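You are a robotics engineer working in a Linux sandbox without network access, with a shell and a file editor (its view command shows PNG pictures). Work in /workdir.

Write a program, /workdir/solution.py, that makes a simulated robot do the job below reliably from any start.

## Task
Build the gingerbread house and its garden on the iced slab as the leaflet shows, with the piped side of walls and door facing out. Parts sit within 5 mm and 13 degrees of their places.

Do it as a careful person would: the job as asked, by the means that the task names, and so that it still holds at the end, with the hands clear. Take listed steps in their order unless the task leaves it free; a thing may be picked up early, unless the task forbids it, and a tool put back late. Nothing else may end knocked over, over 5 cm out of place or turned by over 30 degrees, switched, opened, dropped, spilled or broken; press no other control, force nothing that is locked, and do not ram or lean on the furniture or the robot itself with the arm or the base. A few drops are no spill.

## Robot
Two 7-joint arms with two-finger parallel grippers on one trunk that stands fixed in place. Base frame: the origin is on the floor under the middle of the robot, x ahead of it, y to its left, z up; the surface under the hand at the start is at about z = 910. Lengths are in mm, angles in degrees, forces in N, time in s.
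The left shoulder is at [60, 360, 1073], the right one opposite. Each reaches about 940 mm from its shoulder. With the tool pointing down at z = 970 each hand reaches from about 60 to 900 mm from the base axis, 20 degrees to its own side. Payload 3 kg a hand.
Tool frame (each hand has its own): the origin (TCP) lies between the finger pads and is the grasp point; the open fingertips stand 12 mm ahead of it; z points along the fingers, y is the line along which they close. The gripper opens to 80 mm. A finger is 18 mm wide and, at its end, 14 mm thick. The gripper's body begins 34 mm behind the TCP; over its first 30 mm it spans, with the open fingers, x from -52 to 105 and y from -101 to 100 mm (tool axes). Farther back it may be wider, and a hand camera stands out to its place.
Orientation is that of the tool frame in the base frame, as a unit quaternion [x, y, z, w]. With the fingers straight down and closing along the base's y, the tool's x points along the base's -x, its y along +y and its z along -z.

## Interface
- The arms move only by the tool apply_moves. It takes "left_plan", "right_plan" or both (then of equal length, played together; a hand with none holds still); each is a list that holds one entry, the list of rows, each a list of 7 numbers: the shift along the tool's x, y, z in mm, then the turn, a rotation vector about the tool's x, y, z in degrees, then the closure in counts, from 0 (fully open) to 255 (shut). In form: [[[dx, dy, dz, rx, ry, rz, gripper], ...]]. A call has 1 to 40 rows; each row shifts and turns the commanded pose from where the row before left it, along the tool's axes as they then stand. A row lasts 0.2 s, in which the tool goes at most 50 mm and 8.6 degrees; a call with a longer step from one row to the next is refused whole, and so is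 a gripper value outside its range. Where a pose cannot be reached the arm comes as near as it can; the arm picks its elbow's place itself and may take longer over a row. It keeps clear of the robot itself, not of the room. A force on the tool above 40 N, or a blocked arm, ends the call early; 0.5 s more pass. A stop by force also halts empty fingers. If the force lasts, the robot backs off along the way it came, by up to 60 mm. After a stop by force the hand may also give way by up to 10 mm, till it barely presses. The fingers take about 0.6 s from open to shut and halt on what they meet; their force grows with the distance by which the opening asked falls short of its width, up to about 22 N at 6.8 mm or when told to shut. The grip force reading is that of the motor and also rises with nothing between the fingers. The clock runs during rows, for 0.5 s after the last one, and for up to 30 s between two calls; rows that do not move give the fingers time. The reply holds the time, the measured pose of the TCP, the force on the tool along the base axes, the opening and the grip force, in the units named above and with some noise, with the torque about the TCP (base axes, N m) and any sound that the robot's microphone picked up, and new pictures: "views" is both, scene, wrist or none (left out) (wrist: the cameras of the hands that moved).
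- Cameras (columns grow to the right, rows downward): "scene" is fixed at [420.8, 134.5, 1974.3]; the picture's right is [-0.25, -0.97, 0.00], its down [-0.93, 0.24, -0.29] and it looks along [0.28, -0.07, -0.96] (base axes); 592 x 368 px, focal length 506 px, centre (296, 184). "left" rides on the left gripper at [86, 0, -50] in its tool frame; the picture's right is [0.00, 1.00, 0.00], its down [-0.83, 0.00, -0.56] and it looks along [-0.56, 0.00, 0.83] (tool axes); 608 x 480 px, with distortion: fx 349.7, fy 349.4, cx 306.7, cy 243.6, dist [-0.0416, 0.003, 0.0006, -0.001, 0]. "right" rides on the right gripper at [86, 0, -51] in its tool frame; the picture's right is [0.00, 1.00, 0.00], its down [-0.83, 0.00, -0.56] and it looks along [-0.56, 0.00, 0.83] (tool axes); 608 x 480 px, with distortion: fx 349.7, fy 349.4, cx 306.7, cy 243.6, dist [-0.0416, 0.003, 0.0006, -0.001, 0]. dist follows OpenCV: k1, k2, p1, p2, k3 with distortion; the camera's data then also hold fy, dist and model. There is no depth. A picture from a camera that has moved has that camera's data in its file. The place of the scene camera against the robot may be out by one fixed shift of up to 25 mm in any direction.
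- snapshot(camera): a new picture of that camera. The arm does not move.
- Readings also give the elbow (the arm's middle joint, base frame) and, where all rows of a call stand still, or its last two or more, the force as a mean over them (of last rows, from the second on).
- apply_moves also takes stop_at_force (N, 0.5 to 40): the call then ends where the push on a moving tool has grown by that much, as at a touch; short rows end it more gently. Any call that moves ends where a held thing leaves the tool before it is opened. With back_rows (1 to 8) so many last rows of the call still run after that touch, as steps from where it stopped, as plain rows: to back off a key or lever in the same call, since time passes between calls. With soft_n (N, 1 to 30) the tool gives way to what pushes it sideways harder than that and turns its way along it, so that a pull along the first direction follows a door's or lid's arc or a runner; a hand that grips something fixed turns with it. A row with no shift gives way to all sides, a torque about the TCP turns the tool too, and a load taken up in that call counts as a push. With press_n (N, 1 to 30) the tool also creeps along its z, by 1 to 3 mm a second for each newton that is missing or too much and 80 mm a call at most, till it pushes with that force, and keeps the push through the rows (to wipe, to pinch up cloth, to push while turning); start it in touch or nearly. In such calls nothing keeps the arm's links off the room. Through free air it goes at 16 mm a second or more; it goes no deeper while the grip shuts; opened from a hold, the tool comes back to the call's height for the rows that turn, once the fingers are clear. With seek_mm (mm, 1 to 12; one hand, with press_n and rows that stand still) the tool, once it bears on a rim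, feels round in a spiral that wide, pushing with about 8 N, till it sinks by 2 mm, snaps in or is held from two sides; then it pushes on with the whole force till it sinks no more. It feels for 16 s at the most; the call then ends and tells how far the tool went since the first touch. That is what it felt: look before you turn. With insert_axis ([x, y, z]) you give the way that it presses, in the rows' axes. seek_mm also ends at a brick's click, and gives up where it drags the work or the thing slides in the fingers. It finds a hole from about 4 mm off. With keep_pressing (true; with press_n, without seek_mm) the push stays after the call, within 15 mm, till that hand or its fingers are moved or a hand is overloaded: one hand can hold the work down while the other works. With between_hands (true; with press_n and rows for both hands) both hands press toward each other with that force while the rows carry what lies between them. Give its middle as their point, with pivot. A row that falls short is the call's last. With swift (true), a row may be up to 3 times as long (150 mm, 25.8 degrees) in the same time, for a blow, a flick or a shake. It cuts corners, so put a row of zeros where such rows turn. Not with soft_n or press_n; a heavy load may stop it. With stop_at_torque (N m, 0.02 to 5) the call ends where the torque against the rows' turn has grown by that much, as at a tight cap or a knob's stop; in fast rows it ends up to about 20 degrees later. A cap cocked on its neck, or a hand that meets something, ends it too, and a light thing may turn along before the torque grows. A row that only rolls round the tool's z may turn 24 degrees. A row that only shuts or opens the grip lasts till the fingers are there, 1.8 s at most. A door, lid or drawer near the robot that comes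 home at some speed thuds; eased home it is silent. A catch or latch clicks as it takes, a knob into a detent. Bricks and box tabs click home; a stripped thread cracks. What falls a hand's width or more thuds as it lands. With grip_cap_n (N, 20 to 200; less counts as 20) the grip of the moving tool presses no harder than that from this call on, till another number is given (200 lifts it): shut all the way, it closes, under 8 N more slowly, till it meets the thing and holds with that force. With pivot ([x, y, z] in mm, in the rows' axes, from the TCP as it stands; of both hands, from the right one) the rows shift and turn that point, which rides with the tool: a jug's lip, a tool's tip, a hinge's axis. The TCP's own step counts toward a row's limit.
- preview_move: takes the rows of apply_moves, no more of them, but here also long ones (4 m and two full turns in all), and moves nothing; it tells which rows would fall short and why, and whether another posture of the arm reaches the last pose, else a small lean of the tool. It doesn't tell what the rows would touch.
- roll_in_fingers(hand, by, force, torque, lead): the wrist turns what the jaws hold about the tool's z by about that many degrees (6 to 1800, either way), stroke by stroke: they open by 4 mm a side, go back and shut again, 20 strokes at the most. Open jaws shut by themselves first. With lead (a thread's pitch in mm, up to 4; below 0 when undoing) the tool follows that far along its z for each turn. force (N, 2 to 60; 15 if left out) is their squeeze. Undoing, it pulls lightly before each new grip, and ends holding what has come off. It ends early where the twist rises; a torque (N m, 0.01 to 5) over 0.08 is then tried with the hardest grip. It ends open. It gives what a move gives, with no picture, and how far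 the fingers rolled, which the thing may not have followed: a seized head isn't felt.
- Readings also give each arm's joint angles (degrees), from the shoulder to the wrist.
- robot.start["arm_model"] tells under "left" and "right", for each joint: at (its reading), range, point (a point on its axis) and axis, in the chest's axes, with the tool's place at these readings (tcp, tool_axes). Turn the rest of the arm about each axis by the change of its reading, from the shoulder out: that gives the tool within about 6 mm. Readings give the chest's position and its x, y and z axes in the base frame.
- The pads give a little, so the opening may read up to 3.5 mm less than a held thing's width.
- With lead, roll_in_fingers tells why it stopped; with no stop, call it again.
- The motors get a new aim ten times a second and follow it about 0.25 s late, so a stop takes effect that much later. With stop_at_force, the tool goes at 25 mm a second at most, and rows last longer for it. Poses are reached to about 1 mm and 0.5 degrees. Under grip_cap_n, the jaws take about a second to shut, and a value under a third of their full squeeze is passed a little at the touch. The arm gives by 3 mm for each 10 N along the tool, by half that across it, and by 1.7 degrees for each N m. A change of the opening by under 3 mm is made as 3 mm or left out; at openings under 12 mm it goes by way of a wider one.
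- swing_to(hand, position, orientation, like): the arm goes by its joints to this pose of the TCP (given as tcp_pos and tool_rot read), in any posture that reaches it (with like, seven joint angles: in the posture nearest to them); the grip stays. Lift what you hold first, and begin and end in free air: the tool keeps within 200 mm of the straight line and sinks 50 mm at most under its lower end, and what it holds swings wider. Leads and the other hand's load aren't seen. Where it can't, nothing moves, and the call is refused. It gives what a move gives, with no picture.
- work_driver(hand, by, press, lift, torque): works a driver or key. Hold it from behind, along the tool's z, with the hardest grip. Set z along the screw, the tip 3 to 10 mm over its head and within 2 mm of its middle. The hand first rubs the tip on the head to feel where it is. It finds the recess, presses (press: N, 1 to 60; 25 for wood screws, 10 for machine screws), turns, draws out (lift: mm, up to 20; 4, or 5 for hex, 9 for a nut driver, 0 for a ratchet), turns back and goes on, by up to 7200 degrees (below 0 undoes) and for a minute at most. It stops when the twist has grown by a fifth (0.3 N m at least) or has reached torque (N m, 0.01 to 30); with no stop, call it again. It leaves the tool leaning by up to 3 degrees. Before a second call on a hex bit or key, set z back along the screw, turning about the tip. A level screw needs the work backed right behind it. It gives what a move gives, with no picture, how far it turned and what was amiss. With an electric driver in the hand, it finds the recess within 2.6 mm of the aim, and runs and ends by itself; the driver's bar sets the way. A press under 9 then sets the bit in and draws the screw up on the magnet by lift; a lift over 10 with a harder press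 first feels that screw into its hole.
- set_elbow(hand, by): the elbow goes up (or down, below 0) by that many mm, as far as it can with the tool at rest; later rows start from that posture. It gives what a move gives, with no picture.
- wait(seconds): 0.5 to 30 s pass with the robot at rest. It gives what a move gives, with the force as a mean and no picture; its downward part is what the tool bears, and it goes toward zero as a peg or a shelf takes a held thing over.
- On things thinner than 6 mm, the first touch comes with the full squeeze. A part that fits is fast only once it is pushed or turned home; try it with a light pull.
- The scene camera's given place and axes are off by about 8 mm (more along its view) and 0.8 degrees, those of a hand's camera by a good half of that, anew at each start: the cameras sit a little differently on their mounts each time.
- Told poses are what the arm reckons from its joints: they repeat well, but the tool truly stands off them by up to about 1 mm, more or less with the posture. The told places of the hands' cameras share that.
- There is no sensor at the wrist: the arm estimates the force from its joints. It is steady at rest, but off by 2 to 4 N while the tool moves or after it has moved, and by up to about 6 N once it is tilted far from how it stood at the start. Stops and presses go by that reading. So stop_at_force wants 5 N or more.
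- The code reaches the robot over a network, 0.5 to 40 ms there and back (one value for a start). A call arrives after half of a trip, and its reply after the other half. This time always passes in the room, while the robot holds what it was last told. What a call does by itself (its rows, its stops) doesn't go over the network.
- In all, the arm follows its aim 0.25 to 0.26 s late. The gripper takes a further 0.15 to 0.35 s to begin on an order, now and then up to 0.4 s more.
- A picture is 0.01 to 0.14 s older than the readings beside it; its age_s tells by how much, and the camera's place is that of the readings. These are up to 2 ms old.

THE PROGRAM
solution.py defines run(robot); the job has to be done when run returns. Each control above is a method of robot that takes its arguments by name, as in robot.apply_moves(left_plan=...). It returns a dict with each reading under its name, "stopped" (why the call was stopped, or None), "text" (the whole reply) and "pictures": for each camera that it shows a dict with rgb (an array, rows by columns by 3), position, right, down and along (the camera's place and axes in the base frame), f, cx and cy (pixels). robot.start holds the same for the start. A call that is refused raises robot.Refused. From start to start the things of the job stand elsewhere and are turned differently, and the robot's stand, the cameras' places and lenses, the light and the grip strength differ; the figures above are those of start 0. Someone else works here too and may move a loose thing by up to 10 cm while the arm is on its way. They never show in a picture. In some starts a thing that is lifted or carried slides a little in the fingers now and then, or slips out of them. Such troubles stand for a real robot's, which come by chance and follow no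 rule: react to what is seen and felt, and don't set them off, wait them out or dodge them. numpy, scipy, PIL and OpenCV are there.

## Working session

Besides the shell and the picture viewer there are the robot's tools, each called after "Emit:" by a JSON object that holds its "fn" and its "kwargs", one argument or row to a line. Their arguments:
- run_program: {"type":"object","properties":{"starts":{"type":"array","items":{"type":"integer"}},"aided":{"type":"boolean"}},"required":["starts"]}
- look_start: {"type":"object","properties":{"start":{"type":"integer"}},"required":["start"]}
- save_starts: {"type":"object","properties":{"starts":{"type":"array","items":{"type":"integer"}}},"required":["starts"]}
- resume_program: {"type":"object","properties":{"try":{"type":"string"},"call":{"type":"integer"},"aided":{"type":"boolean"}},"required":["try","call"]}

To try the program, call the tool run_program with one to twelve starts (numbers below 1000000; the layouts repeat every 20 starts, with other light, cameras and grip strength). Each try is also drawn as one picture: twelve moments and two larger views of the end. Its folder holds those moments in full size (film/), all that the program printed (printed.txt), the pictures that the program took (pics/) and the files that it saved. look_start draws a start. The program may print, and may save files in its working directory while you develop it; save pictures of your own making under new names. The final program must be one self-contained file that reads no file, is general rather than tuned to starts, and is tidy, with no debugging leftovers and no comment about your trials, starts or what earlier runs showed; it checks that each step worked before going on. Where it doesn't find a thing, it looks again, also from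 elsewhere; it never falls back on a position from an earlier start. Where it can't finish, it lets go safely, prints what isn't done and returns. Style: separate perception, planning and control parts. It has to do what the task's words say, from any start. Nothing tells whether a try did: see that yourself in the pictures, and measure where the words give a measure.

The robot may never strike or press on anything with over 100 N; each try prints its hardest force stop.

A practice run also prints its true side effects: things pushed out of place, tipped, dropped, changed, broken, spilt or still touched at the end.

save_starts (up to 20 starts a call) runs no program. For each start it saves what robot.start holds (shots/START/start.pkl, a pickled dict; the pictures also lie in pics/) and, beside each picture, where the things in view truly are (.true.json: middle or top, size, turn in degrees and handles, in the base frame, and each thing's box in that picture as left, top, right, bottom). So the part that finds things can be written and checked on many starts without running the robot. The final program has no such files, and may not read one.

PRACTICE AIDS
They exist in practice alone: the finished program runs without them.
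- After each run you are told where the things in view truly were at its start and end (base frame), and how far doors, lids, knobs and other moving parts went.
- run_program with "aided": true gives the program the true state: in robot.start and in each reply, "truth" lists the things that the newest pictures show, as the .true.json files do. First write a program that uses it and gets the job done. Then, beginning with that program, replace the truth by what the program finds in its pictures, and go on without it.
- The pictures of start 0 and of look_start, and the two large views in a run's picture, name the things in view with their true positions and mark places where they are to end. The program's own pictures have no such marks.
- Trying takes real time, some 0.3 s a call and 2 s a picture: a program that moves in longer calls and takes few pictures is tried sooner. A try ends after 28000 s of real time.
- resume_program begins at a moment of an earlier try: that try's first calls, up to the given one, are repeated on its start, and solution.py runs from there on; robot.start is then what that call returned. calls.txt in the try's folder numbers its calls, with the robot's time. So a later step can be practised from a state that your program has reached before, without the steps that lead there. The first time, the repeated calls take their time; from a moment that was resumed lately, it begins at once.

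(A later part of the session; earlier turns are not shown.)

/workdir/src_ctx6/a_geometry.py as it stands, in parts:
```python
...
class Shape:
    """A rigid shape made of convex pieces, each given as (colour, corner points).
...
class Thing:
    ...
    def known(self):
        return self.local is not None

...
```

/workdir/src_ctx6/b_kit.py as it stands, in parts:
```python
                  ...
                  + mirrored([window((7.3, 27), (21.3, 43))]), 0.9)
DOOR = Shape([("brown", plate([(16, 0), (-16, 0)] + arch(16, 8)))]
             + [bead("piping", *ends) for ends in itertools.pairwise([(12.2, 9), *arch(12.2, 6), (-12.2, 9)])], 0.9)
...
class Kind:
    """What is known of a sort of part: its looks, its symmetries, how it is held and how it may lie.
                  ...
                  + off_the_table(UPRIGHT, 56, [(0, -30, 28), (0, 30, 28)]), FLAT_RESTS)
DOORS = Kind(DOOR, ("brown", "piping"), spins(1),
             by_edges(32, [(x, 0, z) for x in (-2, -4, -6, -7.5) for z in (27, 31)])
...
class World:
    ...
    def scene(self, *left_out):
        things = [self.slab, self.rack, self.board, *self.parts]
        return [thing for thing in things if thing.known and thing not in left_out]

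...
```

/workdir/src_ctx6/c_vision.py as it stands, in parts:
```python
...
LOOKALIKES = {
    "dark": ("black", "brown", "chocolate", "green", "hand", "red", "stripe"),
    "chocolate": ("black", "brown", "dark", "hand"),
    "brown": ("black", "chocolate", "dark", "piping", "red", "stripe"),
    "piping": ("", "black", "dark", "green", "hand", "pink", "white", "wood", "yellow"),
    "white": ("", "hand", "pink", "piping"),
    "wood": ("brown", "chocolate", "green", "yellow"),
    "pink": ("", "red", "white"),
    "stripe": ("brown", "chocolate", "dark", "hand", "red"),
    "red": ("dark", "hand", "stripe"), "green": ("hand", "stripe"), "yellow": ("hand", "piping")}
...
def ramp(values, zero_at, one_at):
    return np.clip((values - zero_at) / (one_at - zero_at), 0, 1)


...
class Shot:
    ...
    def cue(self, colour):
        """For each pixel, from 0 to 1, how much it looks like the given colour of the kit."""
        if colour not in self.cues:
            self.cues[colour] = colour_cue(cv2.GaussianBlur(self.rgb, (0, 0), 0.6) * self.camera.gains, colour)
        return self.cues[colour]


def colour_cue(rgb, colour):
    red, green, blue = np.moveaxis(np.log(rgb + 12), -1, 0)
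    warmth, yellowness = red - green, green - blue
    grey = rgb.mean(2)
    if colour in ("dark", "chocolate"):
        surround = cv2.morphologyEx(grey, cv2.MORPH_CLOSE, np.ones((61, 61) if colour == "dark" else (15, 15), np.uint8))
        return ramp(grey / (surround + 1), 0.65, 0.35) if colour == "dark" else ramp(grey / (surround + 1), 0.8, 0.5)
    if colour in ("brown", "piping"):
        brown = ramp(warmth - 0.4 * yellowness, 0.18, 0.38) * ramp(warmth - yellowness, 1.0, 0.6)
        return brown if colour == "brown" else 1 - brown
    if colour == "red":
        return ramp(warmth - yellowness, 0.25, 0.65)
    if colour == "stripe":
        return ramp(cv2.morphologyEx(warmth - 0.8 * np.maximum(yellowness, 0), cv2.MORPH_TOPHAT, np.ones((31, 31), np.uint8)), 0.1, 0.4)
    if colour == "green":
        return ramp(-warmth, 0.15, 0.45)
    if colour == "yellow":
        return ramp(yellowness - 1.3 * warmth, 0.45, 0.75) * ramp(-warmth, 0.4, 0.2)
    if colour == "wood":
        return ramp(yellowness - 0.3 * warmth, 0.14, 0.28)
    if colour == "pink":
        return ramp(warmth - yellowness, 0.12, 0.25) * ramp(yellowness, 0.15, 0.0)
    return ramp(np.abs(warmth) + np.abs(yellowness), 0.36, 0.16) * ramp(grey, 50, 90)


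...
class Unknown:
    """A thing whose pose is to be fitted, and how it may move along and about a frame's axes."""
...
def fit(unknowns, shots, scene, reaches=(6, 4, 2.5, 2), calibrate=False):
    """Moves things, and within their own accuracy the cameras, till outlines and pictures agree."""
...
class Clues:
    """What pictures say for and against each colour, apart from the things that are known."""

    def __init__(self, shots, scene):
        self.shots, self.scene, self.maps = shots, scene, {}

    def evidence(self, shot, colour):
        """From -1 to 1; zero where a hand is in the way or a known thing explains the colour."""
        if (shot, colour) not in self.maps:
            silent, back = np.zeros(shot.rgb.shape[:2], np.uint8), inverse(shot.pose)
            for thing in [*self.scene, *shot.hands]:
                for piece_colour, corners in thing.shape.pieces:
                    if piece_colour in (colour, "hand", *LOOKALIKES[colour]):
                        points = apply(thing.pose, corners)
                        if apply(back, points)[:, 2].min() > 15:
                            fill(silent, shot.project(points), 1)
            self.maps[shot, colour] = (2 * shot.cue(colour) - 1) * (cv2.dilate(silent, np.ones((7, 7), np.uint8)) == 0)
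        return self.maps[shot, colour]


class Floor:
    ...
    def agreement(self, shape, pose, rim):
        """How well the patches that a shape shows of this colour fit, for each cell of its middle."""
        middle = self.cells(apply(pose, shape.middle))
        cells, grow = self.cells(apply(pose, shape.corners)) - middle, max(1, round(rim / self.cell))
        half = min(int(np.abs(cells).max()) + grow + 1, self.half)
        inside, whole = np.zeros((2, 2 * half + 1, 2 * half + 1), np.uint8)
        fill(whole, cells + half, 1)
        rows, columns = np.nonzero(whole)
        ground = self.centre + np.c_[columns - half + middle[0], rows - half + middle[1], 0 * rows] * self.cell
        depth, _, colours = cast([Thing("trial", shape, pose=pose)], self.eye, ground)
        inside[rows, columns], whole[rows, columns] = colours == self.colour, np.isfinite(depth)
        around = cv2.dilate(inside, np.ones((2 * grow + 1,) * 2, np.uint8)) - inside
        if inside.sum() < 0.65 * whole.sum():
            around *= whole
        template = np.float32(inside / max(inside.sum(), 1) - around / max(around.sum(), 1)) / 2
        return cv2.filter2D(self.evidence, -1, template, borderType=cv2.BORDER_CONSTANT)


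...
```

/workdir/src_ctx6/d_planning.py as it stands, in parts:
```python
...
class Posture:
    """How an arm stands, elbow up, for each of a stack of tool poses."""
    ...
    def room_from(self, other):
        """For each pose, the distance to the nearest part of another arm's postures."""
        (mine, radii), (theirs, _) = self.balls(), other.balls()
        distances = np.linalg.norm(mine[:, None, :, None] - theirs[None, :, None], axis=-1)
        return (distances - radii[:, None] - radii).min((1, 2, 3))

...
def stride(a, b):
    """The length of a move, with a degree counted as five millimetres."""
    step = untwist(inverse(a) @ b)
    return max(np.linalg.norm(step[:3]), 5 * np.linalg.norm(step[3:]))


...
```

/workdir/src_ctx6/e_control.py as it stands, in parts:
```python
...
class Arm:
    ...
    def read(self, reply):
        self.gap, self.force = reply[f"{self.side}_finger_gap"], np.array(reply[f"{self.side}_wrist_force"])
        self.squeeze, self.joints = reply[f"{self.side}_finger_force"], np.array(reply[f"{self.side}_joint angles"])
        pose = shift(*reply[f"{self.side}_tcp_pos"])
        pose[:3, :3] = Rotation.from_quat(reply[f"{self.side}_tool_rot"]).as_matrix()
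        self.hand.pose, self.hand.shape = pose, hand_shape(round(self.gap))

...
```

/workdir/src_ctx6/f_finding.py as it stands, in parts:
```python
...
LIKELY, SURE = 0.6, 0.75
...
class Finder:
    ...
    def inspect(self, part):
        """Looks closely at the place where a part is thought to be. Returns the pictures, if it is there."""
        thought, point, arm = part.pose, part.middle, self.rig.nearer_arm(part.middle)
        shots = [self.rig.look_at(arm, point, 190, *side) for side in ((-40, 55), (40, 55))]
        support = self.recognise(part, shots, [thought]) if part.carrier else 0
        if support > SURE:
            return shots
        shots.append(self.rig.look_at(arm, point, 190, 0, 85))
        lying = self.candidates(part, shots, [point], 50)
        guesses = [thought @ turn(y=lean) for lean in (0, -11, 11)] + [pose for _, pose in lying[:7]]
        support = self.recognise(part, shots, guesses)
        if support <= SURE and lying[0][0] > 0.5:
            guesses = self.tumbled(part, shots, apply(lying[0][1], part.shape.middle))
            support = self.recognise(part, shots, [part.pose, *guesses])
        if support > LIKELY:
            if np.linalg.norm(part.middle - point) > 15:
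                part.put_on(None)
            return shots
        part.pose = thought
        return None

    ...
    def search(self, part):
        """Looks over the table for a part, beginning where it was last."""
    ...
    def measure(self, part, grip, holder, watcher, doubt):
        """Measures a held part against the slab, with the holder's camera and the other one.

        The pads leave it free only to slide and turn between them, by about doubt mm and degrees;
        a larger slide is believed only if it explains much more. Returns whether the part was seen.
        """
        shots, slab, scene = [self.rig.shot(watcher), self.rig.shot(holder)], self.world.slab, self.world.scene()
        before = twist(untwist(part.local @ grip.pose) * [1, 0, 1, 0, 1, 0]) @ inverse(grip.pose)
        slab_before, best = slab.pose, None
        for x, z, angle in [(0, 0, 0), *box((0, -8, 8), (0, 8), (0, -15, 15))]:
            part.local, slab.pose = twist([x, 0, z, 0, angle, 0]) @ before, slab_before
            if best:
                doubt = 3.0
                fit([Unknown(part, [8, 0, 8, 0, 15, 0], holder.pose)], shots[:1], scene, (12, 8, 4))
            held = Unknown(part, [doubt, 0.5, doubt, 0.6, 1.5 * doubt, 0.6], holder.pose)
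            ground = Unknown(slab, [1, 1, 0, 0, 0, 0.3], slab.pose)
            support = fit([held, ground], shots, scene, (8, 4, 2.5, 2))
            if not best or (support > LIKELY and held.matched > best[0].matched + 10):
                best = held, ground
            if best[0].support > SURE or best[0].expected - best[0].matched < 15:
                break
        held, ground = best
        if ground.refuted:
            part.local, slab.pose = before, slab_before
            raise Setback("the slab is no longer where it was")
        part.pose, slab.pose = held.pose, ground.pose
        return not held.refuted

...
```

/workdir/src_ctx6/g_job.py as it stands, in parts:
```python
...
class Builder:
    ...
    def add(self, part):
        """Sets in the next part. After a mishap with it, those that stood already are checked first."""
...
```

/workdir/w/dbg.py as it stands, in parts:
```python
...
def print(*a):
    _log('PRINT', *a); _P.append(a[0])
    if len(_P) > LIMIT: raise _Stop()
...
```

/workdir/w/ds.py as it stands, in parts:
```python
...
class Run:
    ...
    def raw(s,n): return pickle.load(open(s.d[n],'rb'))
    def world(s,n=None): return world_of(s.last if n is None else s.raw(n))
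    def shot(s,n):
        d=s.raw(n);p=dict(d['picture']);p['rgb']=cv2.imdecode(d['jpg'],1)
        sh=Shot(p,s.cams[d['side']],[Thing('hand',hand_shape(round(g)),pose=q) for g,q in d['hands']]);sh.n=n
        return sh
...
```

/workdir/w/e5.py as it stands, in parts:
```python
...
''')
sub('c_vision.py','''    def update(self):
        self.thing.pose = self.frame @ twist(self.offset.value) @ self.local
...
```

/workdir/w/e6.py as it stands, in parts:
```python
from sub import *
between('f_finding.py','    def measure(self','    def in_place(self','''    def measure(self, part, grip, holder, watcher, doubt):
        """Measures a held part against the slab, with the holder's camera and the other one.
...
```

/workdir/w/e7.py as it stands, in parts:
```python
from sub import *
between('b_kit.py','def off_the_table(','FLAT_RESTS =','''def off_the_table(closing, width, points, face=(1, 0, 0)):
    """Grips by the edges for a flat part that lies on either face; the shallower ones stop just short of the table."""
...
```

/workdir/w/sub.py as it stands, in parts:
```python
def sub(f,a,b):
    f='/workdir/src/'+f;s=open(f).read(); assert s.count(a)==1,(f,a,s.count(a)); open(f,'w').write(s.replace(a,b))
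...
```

View /workdir/pics/v.png

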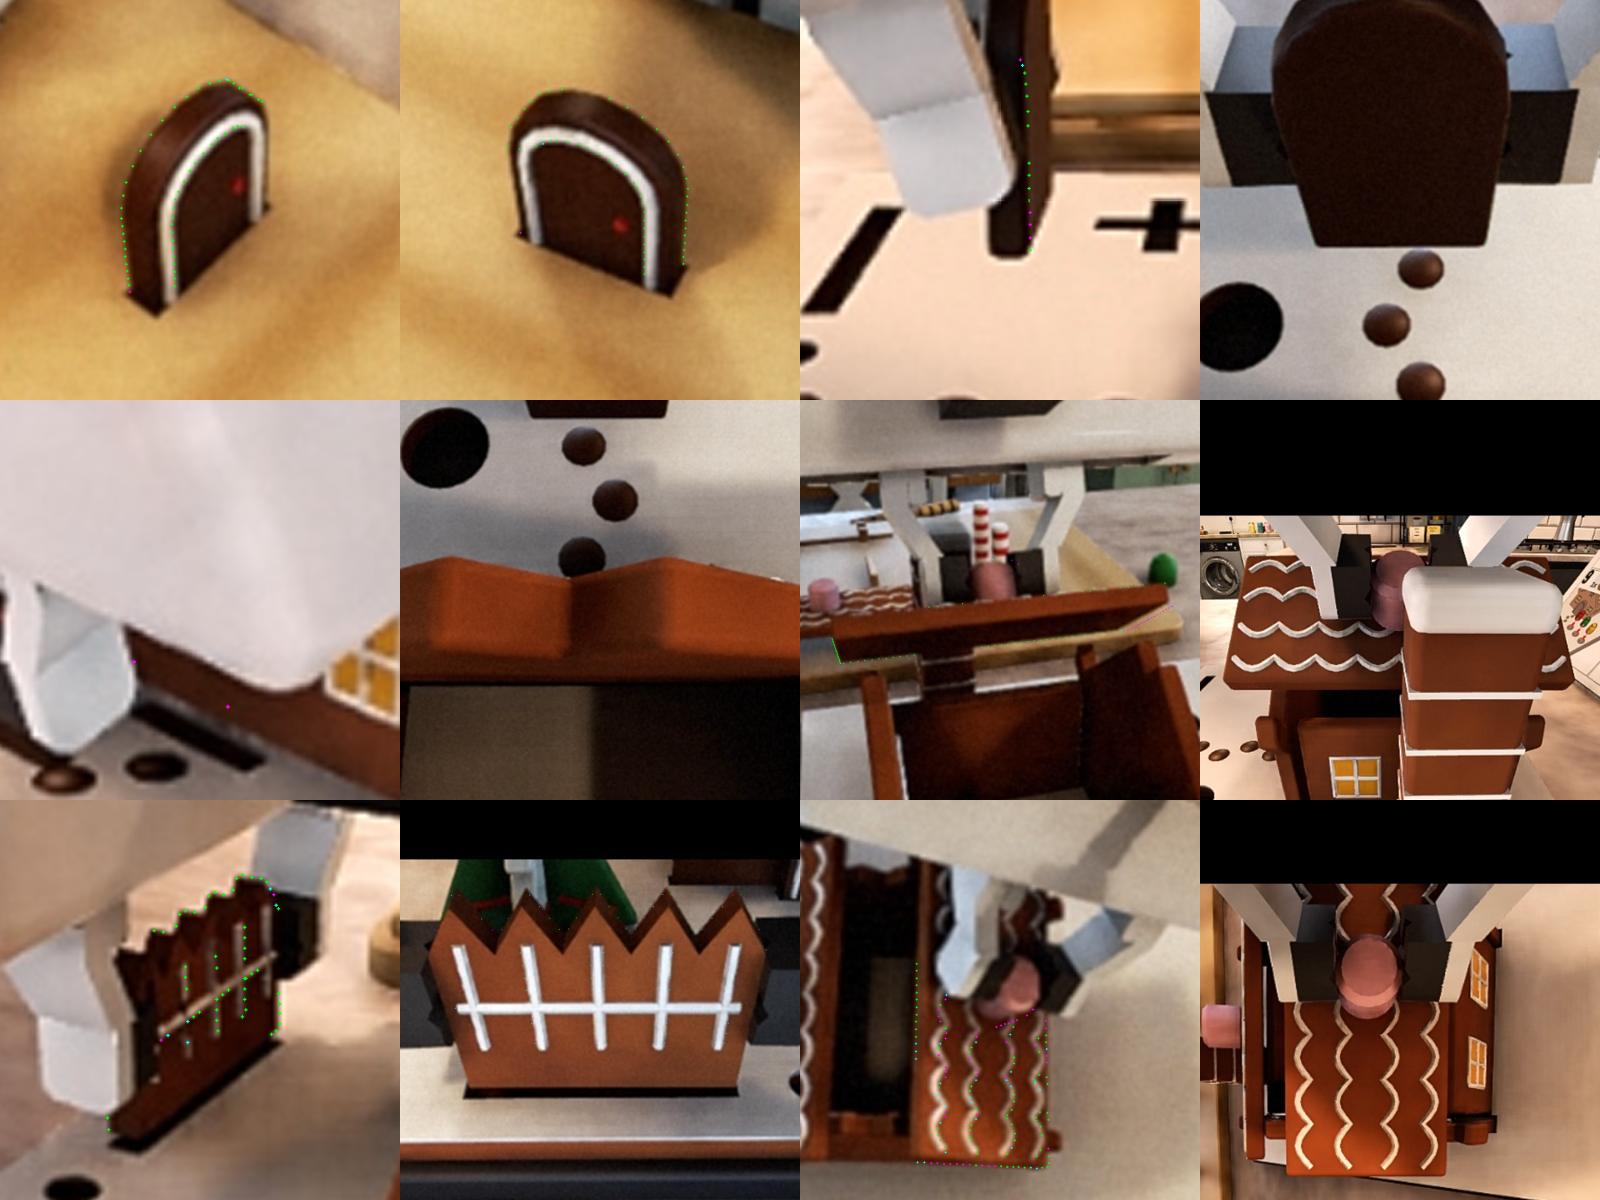

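```bash
cd /workdir/w && cat > t30.py <<'E'
from ds import *
r=Run('017_start107');d=r.raw(29);L=d['hands'][0][1];print(L)
d=r.raw(31);print(d['call'],d['hands'][1][1]);d=r.raw(30);print(d['call'],d['hands'][1][1])
R=d['hands'][1][1].copy()
for y in(-125,):
  print(Posture(np.array([60,-360,1073.]),R).room_from(Posture(np.array([60,360,1073.]),L)))
for s,p in((-1,R),(1,L)): print(Posture(np.array([60,s*360,1073.]),p).links)
E
python t30.py; grep -h "meet the other" ../runs/*/log.txt | cut -c1-200 | head -20; grep -E "^(5[5-9]|60|61) " ../runs/017_start107/calls.txt | cut -c1-250
```

```text
[[  -0.76    0.5    -0.42  612.  ]
 [   0.43    0.87    0.24  122.  ]
 [   0.48    0.     -0.88 1030.3 ]
 [   0.      0.      0.      1.  ]]
61 [[  -0.86    0.5    -0.14  620.7 ]
 [   0.49    0.87    0.08 -217.8 ]
 [   0.16   -0.     -0.99 1223.1 ]
 [   0.      0.      0.      1.  ]]
58 [[  -0.95    0.26   -0.15  506.2 ]
 [   0.26    0.96    0.04 -125.5 ]
 [   0.15   -0.     -0.99 1152.6 ]
 [   0.      0.      0.      1.  ]]
[72.7]
[[[ 103.48 -339.19 1396.02]
  [ 174.15 -305.37 1390.31]
  [ 244.83 -271.54 1384.6 ]
  [ 315.5  -237.71 1378.9 ]
  [ 386.18 -203.89 1373.19]
  [ 456.85 -170.06 1367.48]]]
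[[[ 272.43  263.77 1301.65]
  [ 343.45  231.59 1292.1 ]
  [ 414.48  199.41 1282.54]
  [ 485.51  167.24 1272.99]
  [ 556.54  135.06 1263.43]
  [ 627.57  102.88 1253.87]]]
[439 218s]    TEXT ['left hand out of reach, approached as far as the arm can: row 7 (row 7: the arm would meet the other arm; short by 3.0 mm and 1.0 degrees)']
[442 218s]    TEXT ['right hand out of reach, approached as far as the arm can: row 5 (row 5: the arm would meet the other arm; short by 11.0 mm and 1.0 degrees)']
[449 219s]    TEXT ['right hand out of reach, approached as far as the arm can: row 6 (row 6: the arm would meet the other arm; short by 6.0 mm and 3.0 degrees)']
[451 219s]    TEXT ['left hand out of reach, approached as far as the arm can: row 1 (row 1: the arm would meet the other arm; short by 5.0 mm and 1.0 degrees)']
[640 289s]    TEXT ['left hand out of reach, approached as far as the arm can: row 4 (row 4: the arm would meet the other arm; short by 23.0 mm and 2.0 degrees)']
[643 289s]    TEXT ['right hand out of reach, approached as far as the arm can: row 1 (row 1: the arm would meet the other arm; short by 7.0 mm and 1.0 degrees)']
[651 290s]    TEXT ['right hand out of reach, approached as far as the arm can: row 5 (row 5: the arm would meet the other arm; short by 12.0 mm and 3.0 degrees)', 'stopped in row 5 (left hand): the f
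[652 290s]    TEXT ['right hand out of reach, approached as far as the arm can: row 4 (row 4: the arm would meet the other arm; short by 15.0 mm and 6.0 degrees)']
[663 291s]    TEXT ['right hand out of reach, approached as far as the arm can: row 3 (row 3: the arm would meet the other arm; short by 14.0 mm and 1.0 degrees)']
[665 291s]    TEXT ['left hand out of reach, approached as far as the arm can: row 5 (row 5: the arm would meet the other arm; short by 37.0 mm and 5.0 degrees)']
[668 291s]    TEXT ['left hand out of reach, approached as far as the arm can: row 4 (row 4: the arm would meet the other arm; short by 4.0 mm and 5.0 degrees)']
[673 292s]    TEXT ['left hand out of reach, approached as far as the arm can: row 4 (row 4: the arm would meet the other arm; short by 34.0 mm and 1.0 degrees)']
[762 299s]    TEXT ['right hand out of reach, approached as far as the arm can: row 6 (row 6: the arm would meet the other arm; short by 18.0 mm and 3.0 degrees)']
[596 321s]    TEXT ['right hand out of reach, approached as far as the arm can: row 13 (row 13: the arm would meet the other arm; short by 8.0 mm and 8.0 degrees)']
[598 321s]    TEXT ['left hand out of reach, approached as far as the arm can: row 1 (row 1: the arm would meet the other arm; short by 7.0 mm and 0.0 degrees)']
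[2476 872s]    TEXT ['right hand out of reach, approached as far as the arm can: row 13 (row 13: the arm would meet the other arm; short by 17.0 mm and 8.0 degrees)']
[50 47s]    TEXT ['left hand out of reach, approached as far as the arm can: row 38 (row 38: the arm would meet the other arm; short by 5.0 mm and 5.0 degrees)']
[128 55s]    TEXT ['left hand out of reach, approached as far as the arm can: row 38 (row 38: the arm would meet the other arm; short by 5.0 mm and 5.0 degrees)']
[1999 683s]    TEXT ['left hand out of reach, approached as far as the arm can: row 38 (row 38: the arm would meet the other arm; short by 5.0 mm and 5.0 degrees)']
[2027 688s]    TEXT ['left hand out of reach, approached as far as the arm can: row 38 (row 38: the arm would meet the other arm; short by 6.0 mm and 5.0 degrees)']
55 154.1 s apply_moves
56 154.1 s snapshot
57 162.7 s apply_moves
58 162.8 s snapshot
59 164.9 s apply_moves
60 167.9 s apply_moves
61 168.0 s snapshot
```

```bash
cd /workdir/w && cat > e8.py <<'E'
from sub import *
# positive evidence only
sub('c_vision.py','''    """What pictures say for and against each colour, apart from the things that are known."""''','''    """Where pictures show each colour, apart from the things that are known."""''')
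sub('c_vision.py','''"""From -1 to 1; zero where a hand is in the way or a known thing explains the colour."""''','''"""From 0 to 1; zero where a hand is in the way or a known thing explains the colour."""''')
sub('c_vision.py','''(2 * shot.cue(colour) - 1) * (cv2''','''shot.cue(colour) * (cv2''')
sub('c_vision.py','''around / max(around.sum(), 1)) / 2''','''around / max(around.sum(), 1))''')
# the door's colour
sub('c_vision.py','''    "brown": ("black", "chocolate", "dark", "piping", "red", "stripe"),
''','''    "brown": ("black", "chocolate", "cocoa", "dark", "piping", "red", "stripe"),
    "cocoa": ("black", "brown", "chocolate", "dark", "hand", "piping", "red", "stripe"),
''')
sub('c_vision.py','''"dark": ("black", "brown", "chocolate", "green",''','''"dark": ("black", "brown", "chocolate", "cocoa", "green",''')
sub('c_vision.py','''"chocolate": ("black", "brown", "dark", "hand"),''','''"chocolate": ("black", "brown", "cocoa", "dark", "hand"),''')
sub('c_vision.py','''"wood": ("brown", "chocolate", "green", "yellow"),''','''"wood": ("brown", "chocolate", "cocoa", "green", "yellow"),''')
sub('c_vision.py','''"stripe": ("brown", "chocolate", "dark",''','''"stripe": ("brown", "chocolate", "cocoa", "dark",''')
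sub('c_vision.py','''    if colour in ("brown", "piping"):
        brown = ramp(warmth - 0.4 * yellowness, 0.18, 0.38) * ramp(warmth - yellowness, 1.0, 0.6)
        return brown if colour == "brown" else 1 - brown
''','''    if colour in ("brown", "cocoa", "piping"):
        brown = ramp(warmth - 0.4 * yellowness, 0.18, 0.38) * ramp(warmth - yellowness, 1.0, 0.6)
        cocoa = np.maximum(brown, ramp(grey, 55, 30))
        return {"brown": brown, "cocoa": cocoa, "piping": 1 - cocoa}[colour]
''')
sub('b_kit.py','''DOOR = Shape([("brown",''','''DOOR = Shape([("cocoa",''')
sub('b_kit.py','''DOORS = Kind(DOOR, ("brown", "piping")''','''DOORS = Kind(DOOR, ("cocoa", "piping")''')
sub('f_finding.py','''held.matched > best[0].matched + 10)''','''held.matched > 1.15 * best[0].matched + 8)''')
sub('f_finding.py','''        if support > SURE:
            return shots
        shots.append''','''        if support > SURE or (support > LIKELY and stride(thought, part.pose) < 12):
            return shots
        shots.append''')
E
python e8.py; cat > t31.py <<'E'
"door supports over runs"
from ds import *
import re,os
for run in sorted(os.listdir('/workdir/runs')):
    f=f'/workdir/runs/{run}/log.txt'
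    if not os.path.exists(f) or run<'012': continue
    L=open(f).read().split('\n');r=None
    seen=set()
    for l in L:
        m=re.search(r'recognise \[([\d, ]+)\] door (\S+)',l) or re.search(r'fit \[([\d, ]+)\] door (\S+)',l)
        if not m or m[1] in seen or ',' not in m[1]: continue
        seen.add(m[1]);ns=list(map(int,m[1].split(',')))
        r=r or Run(run)
        try:
            d=r.raw(ns[-1]);w=r.world(ns[-1]);shots=[r.shot(n) for n in ns]
        except Exception as e: print(run,ns,e);continue
        p=[t for t in w.parts if t.name=='door'][0]
        if not p.known: continue
        fit([Unknown(w.slab,[1,1,0,0,0,.3],w.slab.pose)],shots,w.scene(),(4,2))
        held=d['world']['door'][1]=='hand'
        hp=min((q for g,q in d['hands']),key=lambda q:np.linalg.norm(q[:3,3]-p.middle))
        u=Unknown(p,[3,.5,3,.6,4,.6],hp) if held else Unknown(p,[3]*6);fit([u],shots,w.scene(),(8,4,2.5,2))
        T=d['truth'];T=T.get('things',[]) if isinstance(T,dict) else T
        t=[t for t in T if 'door' in t['name'] and 'centre' in t]
        print(run,ns,'old',m[2],'new',[f'{x.colour[0]}{x.matched}/{x.expected}' for x in u.matches],held,(p.middle-t[0]['centre']) if t else '')
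E
python t31.py
```

```text
015_start60 [121, 122] old True new ['c24/31', 'c30/42', 'p21/22', 'p33/41'] False [-0.44 -0.45  0.  ]
015_start60 [121, 122, 123] old 42/53+53/83+36/44 new ['c24/31', 'c29/42', 'c37/44', 'p21/22', 'p33/41', 'p0/0'] False [-0.36 -0.58 -0.37]
015_start60 [125, 126] old 1/5+7/11 new ['c0/0', 'c7/7', 'p5/5', 'p0/0'] True [ 0.1  -0.75  0.05]
015_start60 [127, 128] old 7/18+0/0 new ['c12/13', 'c0/0', 'p6/6', 'p0/0'] True [ 0.41 -0.35 -0.98]
015_start60 [130, 131] old 1/16+7/14 new ['c0/0', 'c9/9', 'p9/9', 'p0/0'] True [ 0.6  -0.7   0.24]
015_start60 [132, 133, 134] old True new ['c22/31', 'c25/42', 'c32/44', 'p20/22', 'p28/41', 'p2/12'] False [-0.11 -0.54 -0.03]
015_start60 [132, 133, 134, 135] old 41/53+49/81+25/52+34/44 new ['c23/31', 'c25/41', 'c31/44', 'c37/44', 'p20/22', 'p28/40', 'p2/13', 'p0/0'] False [-0.12 -0.65 -0.35]
015_start60 [137, 138] old 1/7+9/10 new ['c0/0', 'c5/5', 'p5/5', 'p0/0'] True [-0.08 -0.2  -0.45]
015_start60 [140, 141] old 0/9+9/11 new ['c0/0', 'c7/7', 'p5/5', 'p0/0'] True [-0.32 -0.49 -0.48]
015_start60 [142, 143, 144] old True new ['c24/31', 'c29/42', 'c32/44', 'p19/22', 'p32/41', 'p2/16'] False [-0.2   0.12 -0.03]
015_start60 [142, 143, 144, 145] old 38/52+52/81+23/55+33/44 new ['c24/31', 'c30/42', 'c32/44', 'c37/44', 'p19/22', 'p32/41', 'p2/16', 'p0/0'] False [-0.09 -0.06 -0.3 ]
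015_start60 [147, 148] old 2/5+9/11 new ['c0/0', 'c7/7', 'p5/5', 'p0/0'] True [-0.02 -0.7   0.35]
015_start60 [149, 150] old 11/18+0/0 new ['c9/13', 'c0/0', 'p4/4', 'p0/0'] True [-0.22 -0.18  0.19]
015_start60 [151, 152] old 4/6+0/0 new ['c0/1', 'c0/0', 'p4/4', 'p0/0'] True [-0.08  0.44  0.01]
015_start60 [154, 155] old 9/29+9/14 new ['c13/13', 'c8/8', 'p0/0', 'p0/0'] True [ 0.31 -0.69  0.39]
015_start60 [156, 157, 158] old True new ['c23/31', 'c28/42', 'c35/44', 'p19/22', 'p28/41', 'p13/18'] False [-0.59 -0.13  0.21]
015_start60 [156, 157, 158, 159] old 41/53+52/81+21/60+35/44 new ['c23/31', 'c28/42', 'c32/44', 'c39/44', 'p19/22', 'p29/41', 'p13/19', 'p0/0'] False [-0.4  -0.28 -0.19]
015_start60 [161, 162] old 5/30+11/13 new ['c12/12', 'c8/8', 'p0/0', 'p0/0'] True [-0.23 -0.28  0.33]
015_start60 [164, 165] old 9/26+11/12 new ['c10/10', 'c7/7', 'p0/0', 'p0/0'] True [ 0.78 -0.6   0.6 ]
015_start85 [205, 206] old True new ['c25/42', 'c29/41', 'p25/27', 'p26/36'] False [ 0.77  0.44 -0.3 ]
015_start85 [205, 206, 207] old 50/70+52/77+37/44 new ['c25/43', 'c29/41', 'c40/44', 'p25/27', 'p26/36', 'p0/0'] False [ 0.62  0.39 -0.3 ]
015_start85 [209, 210] old 4/19+3/15 new ['c0/0', 'c6/6', 'p17/20', 'p0/0'] True [ 0.86  0.52 -0.01]
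015_start85 [212, 213] old 4/18+10/21 new ['c0/0', 'c7/8', 'p13/16', 'p0/0'] True [ 0.1  -0.15  0.43]
015_start85 [214, 215, 216] old True new ['c22/40', 'c33/39', 'c38/42', 'p22/25', 'p32/36', 'p0/0'] False [ 1.11 -0.35 -1.37]
015_start85 [214, 215, 216, 217] old 44/64+54/75+32/44+29/42 new ['c23/39', 'c34/39', 'c38/43', 'c39/42', 'p22/25', 'p32/36', 'p0/0', 'p0/0'] False [ 0.79 -0.35 -1.42]
015_start85 [219, 220] old 5/20+10/14 new ['c0/0', 'c0/0', 'p13/14', 'p0/0'] True [-0.81  0.31  0.52]
015_start85 [222, 223] old 2/20+11/14 new ['c0/0', 'c0/0', 'p11/14', 'p0/0'] True [-1.45  0.43  0.87]
015_start85 [224, 225, 226] old False new ['c21/42', 'c27/40', 'c26/41', 'p23/26', 'p26/36', 'p0/0'] False [ 0.67  0.26 -0.65]
015_start85 [230, 231, 232] old False new ['c1/33', 'c0/28', 'c1/56', 'p0/0', 'p0/0', 'p0/0'] False [ -23.86 -128.07  -21.72]
015_start85 [233, 234, 235] old False new ['c10/28', 'c12/42', 'c5/40', 'p11/17', 'p10/45', 'p0/0'] False [ 0.48  7.83 -1.39]
015_start85 [239, 240, 241] old True new ['c14/40', 'c32/40', 'c22/43', 'p9/25', 'p33/36', 'p0/0'] False [ 2.24  0.98 -0.84]
015_start85 [239, 240, 241, 242] old 43/66+51/76+22/57+25/43 new ['c19/39', 'c34/39', 'c30/41', 'c35/42', 'p23/26', 'p29/36', 'p2/9', 'p0/0'] False [ 0.77  0.37 -0.92]
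015_start85 [244, 245] old 2/22+10/14 new ['c0/0', 'c0/0', 'p10/14', 'p0/0'] True [-1.43 -0.04 -0.12]
015_start85 [247, 248] old 2/23+9/14 new ['c0/0', 'c0/0', 'p11/15', 'p0/0'] True [-1.46  0.28  0.05]
015_start85 [249, 250, 251] old False new ['c21/40', 'c22/40', 'c33/44', 'p23/27', 'p24/36', 'p16/31'] False [ 0.02  0.42 -0.5 ]
015_start85 [255, 256, 257] old False new ['c0/30', 'c0/29', 'c3/57', 'p0/0', 'p0/0', 'p0/0'] False [ -23.6  -128.49  -20.92]
015_start85 [258, 259, 260] old True new ['c14/44', 'c13/41', 'c4/37', 'p0/0', 'p0/0', 'p0/0'] False [ 6.27  3.84 -0.14]
015_start85 [258, 259, 260, 261] old 44/66+46/76+35/66+25/43 new ['c23/39', 'c24/40', 'c32/44', 'c27/42', 'p23/26', 'p25/36', 'p15/28', 'p0/0'] False [-0.13  0.39 -0.7 ]
015_start85 [263, 264] old 4/17+6/14 new ['c0/0', 'c2/2', 'p10/15', 'p0/0'] True [ 0.8   0.43 -1.09]
015_start85 [266, 267] old 3/16+8/19 new ['c0/0', 'c0/0', 'p14/18', 'p0/0'] True [ 0.36 -0.1  -0.28]
015_start87 [115, 116] old True new ['c27/41', 'c31/41', 'p23/25', 'p28/36'] False [ 0.27  0.36 -0.37]
015_start87 [115, 116, 117] old 49/66+51/78+39/44 new ['c27/41', 'c31/41', 'c40/44', 'p23/25', 'p28/36', 'p0/0'] False [ 0.05  0.36 -0.33]
015_start87 [119, 120] old 3/5+6/14 new ['c0/0', 'c5/5', 'p3/4', 'p0/0'] True [-1.31  0.4  -1.39]
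015_start87 [121, 122] old 5/16+0/5 new ['c6/6', 'c8/8', 'p2/3', 'p0/0'] True [0.52 0.34 1.26]
015_start87 [123, 124] old 9/14+0/0 new ['c11/13', 'c0/0', 'p0/1', 'p0/0'] True [0.53 0.04 0.07]
015_start87 [125, 126] old 5/6+0/0 new ['c3/3', 'c0/0', 'p3/3', 'p0/0'] True [-0.56 -0.16  0.06]
015_start87 [128, 129] old 9/33+5/15 new ['c15/28', 'c4/4', 'p0/0', 'p0/0'] True [-0.46  0.46 -0.67]
015_start87 [130, 131, 132] old True new ['c28/41', 'c31/41', 'c30/44', 'p23/25', 'p29/37', 'p13/18'] False [-0.21  0.91  0.17]
015_start87 [130, 131, 132, 133] old 49/66+53/77+34/62+40/44 new ['c28/41', 'c31/41', 'c30/44', 'c39/44', 'p23/25', 'p28/36', 'p13/18', 'p0/0'] False [-0.02  0.84 -0.26]
015_start87 [135, 136] old 11/38+4/12 new ['c26/35', 'c4/4', 'p0/0', 'p0/0'] True [0.34 0.03 0.61]
015_start87 [138, 139] old 11/38+5/12 new ['c23/35', 'c5/5', 'p0/0', 'p0/0'] True [0.51 0.36 0.41]
015_start87 [140, 141, 142] old True new ['c31/46', 'c31/41', 'c33/44', 'p22/23', 'p28/36', 'p17/17'] False [ 0.29  0.76 -0.25]
015_start87 [140, 141, 142, 143] old 50/67+55/76+39/58+38/43 new ['c30/46', 'c30/40', 'c34/44', 'c39/43', 'p22/23', 'p28/36', 'p17/17', 'p0/0'] False [ 0.46  0.66 -0.6 ]
015_start87 [145, 146] old 13/36+5/12 new ['c20/31', 'c4/4', 'p0/0', 'p0/0'] True [-0.05  0.32  0.28]
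015_start87 [148, 149] old 10/36+4/13 new ['c17/32', 'c5/5', 'p0/0', 'p0/0'] True [ 0.33 -0.25  0.07]
015_start87 [150, 151, 152] old True new ['c27/41', 'c34/41', 'c29/44', 'p22/22', 'p29/36', 'p14/14'] False [-0.45  0.41 -0.18]
015_start87 [150, 151, 152, 153] old 51/66+54/76+38/48+38/42 new ['c27/40', 'c34/40', 'c30/44', 'c39/42', 'p22/22', 'p30/36', 'p10/10', 'p0/0'] False [-0.16  0.3  -0.67]
015_start87 [155, 156] old 7/34+6/18 new ['c16/28', 'c7/7', 'p0/0', 'p0/0'] True [-0.12 -0.11 -0.71]
015_start87 [158, 159] old 9/34+6/13 new ['c15/28', 'c5/5', 'p0/0', 'p0/0'] True [ 0.16  0.03 -0.52]
016_start106 [126, 127] old 0.64 new ['c31/46', 'c25/41', 'p23/27', 'p24/36'] False [ 0.34 -0.45 -0.17]
016_start106 [126, 127, 128] old 0.63 new ['c28/43', 'c25/41', 'c27/44', 'p23/27', 'p24/36', 'p11/17'] False [ 0.47 -0.5  -0.37]
016_start106 [126, 127, 128, 129] old 49/70+46/77+26/63+41/44 new ['c28/43', 'c25/41', 'c29/44', 'c36/44', 'p23/27', 'p24/36', 'p11/16', 'p0/0'] False [ 0.54 -0.31 -0.37]
016_start106 [131, 132] old 26/45+40/53 new ['c26/26', 'c31/31', 'p0/0', 'p0/0'] True [-0.79  0.73 -0.65]
016_start106 [133, 134] old 14/45+44/52 new ['c26/26', 'c32/32', 'p0/0', 'p0/0'] True [-0.89  0.07 -1.02]
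016_start106 [135, 136] old 5/6+0/0 new ['c0/0', 'c0/0', 'p0/0', 'p0/0'] True [-0.56 -0.4  -0.77]
016_start106 [137, 138] old 3/3+0/0 new ['c0/0', 'c0/0', 'p0/0', 'p0/0'] True [-0.86 -0.23 -0.41]
016_start106 [139, 140] old 6/6+0/0 new ['c7/7', 'c0/0', 'p0/0', 'p0/0'] False [-0.71 -0.52  0.  ]
016_start106 [218, 219, 220, 221, 222, 223] old 0/6+30/37+26/37+35/49+32/37+0/0 new ['c6/6', 'c1/6', 'c0/8', 'c6/8', 'c0/5', 'c0/0', 'p0/0', 'p32/32', 'p28/29', 'p41/41', 'p32/33', 'p0/0'] False [-0.02 -0.63  0.11]
016_start106 [282, 283, 284, 285, 286, 287] old 1/6+29/37+27/37+36/47+32/37+0/0 new ['c6/6', 'c1/6', 'c0/8', 'c3/7', 'c0/5', 'c0/0', 'p0/0', 'p32/32', 'p28/29', 'p39/41', 'p32/32', 'p0/0'] False [-0.   -0.58  0.25]
017_start107 [111, 112] old 0.71 new ['c28/43', 'c30/41', 'p23/26', 'p29/36'] False [ 0.81 -0.28 -0.38]
017_start107 [111, 112, 113] old 0.70 new ['c28/43', 'c30/41', 'c30/44', 'p23/26', 'p29/36', 'p14/18'] False [ 0.45 -0.38 -0.19]
017_start107 [111, 112, 113, 114] old 50/69+52/77+34/62+38/44 new ['c28/43', 'c30/41', 'c30/44', 'c39/44', 'p23/26', 'p29/36', 'p13/18', 'p0/0'] False [ 0.46 -0.45 -0.34]
017_start107 [116, 117] old 11/41+40/47 new ['c28/33', 'c25/34', 'p0/0', 'p0/0'] True [ 0.24  0.12 -0.07]
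017_start107 [118, 119] old 9/40+39/48 new ['c8/29', 'c37/37', 'p0/0', 'p0/0'] True [-3.93 -1.04 -3.95]
017_start107 [120, 121] old 0/0+0/0 new ['c0/0', 'c0/0', 'p0/0', 'p0/0'] True [-2.77  0.06 -2.49]
017_start107 [122, 123] old 0/0+0/0 new ['c0/0', 'c0/0', 'p0/0', 'p0/0'] True [-2.56 -0.59 -3.19]
017_start107 [125, 126] old 15/21+35/62 new ['c15/18', 'c25/36', 'p0/1', 'p0/0'] True [ 0.28 -0.67  0.52]
017_start107 [127, 128] old 14/23+39/63 new ['c15/16', 'c27/35', 'p0/1', 'p0/0'] True [ 0.06 -0.61  1.07]
017_start107 [129, 130] old 5/7+0/0 new ['c3/3', 'c0/0', 'p4/4', 'p0/0'] True [ 0.07 -1.24  0.02]
017_start107 [131, 132] old 0/3+0/0 new ['c2/2', 'c0/0', 'p0/0', 'p0/0'] True [ 2.88 -0.35  0.73]
017_start107 [133, 134] old 28/34+0/0 new ['c1/4', 'c0/0', 'p28/30', 'p0/0'] False [0.15 0.7  0.6 ]
017_start107 [293, 294, 295, 296, 297, 298] old 1/6+33/39+27/36+37/47+31/35+0/0 new ['c2/6', 'c2/6', 'c1/9', 'c5/6', 'c1/6', 'c0/0', 'p0/0', 'p31/31', 'p28/28', 'p40/40', 'p31/31', 'p0/0'] False [ 0.39  0.64 -0.22]
017_start111 [132, 133] old 0.89 new ['c40/41', 'c26/40', 'p36/36', 'p24/25'] False [ 0.49  0.14 -0.53]
017_start111 [132, 133, 134] old 74/77+49/66+40/44 new ['c40/41', 'c26/41', 'c39/43', 'p36/36', 'p24/25', 'p0/0'] False [ 0.32 -0.   -0.61]
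017_start111 [136, 137] old 16/48+47/55 new ['c25/25', 'c31/31', 'p0/0', 'p0/0'] True [-0.63  0.47 -1.34]
017_start111 [138, 139] old 14/46+49/58 new ['c23/24', 'c34/34', 'p0/0', 'p0/0'] True [-0.87 -0.   -0.83]
017_start111 [140, 141] old 4/8+0/0 new ['c1/1', 'c0/0', 'p0/0', 'p0/0'] True [ 0.86 -0.2  -0.43]
017_start111 [142, 143] old 4/4+0/0 new ['c0/0', 'c0/0', 'p0/0', 'p0/0'] True [ 0.11  0.62 -0.49]
017_start111 [144, 145] old 5/6+0/0 new ['c5/6', 'c0/0', 'p0/0', 'p0/0'] False [ 0.19 -0.   -0.  ]
017_start111 [166, 167, 168, 169, 170, 171] old 3/13+37/42+28/36+36/47+29/35+0/1 new ['c2/8', 'c4/6', 'c1/8', 'c1/6', 'c0/6', 'c0/1', 'p0/5', 'p36/36', 'p28/28', 'p36/41', 'p28/29', 'p0/0'] False [ 0.86 -0.42  0.22]
```

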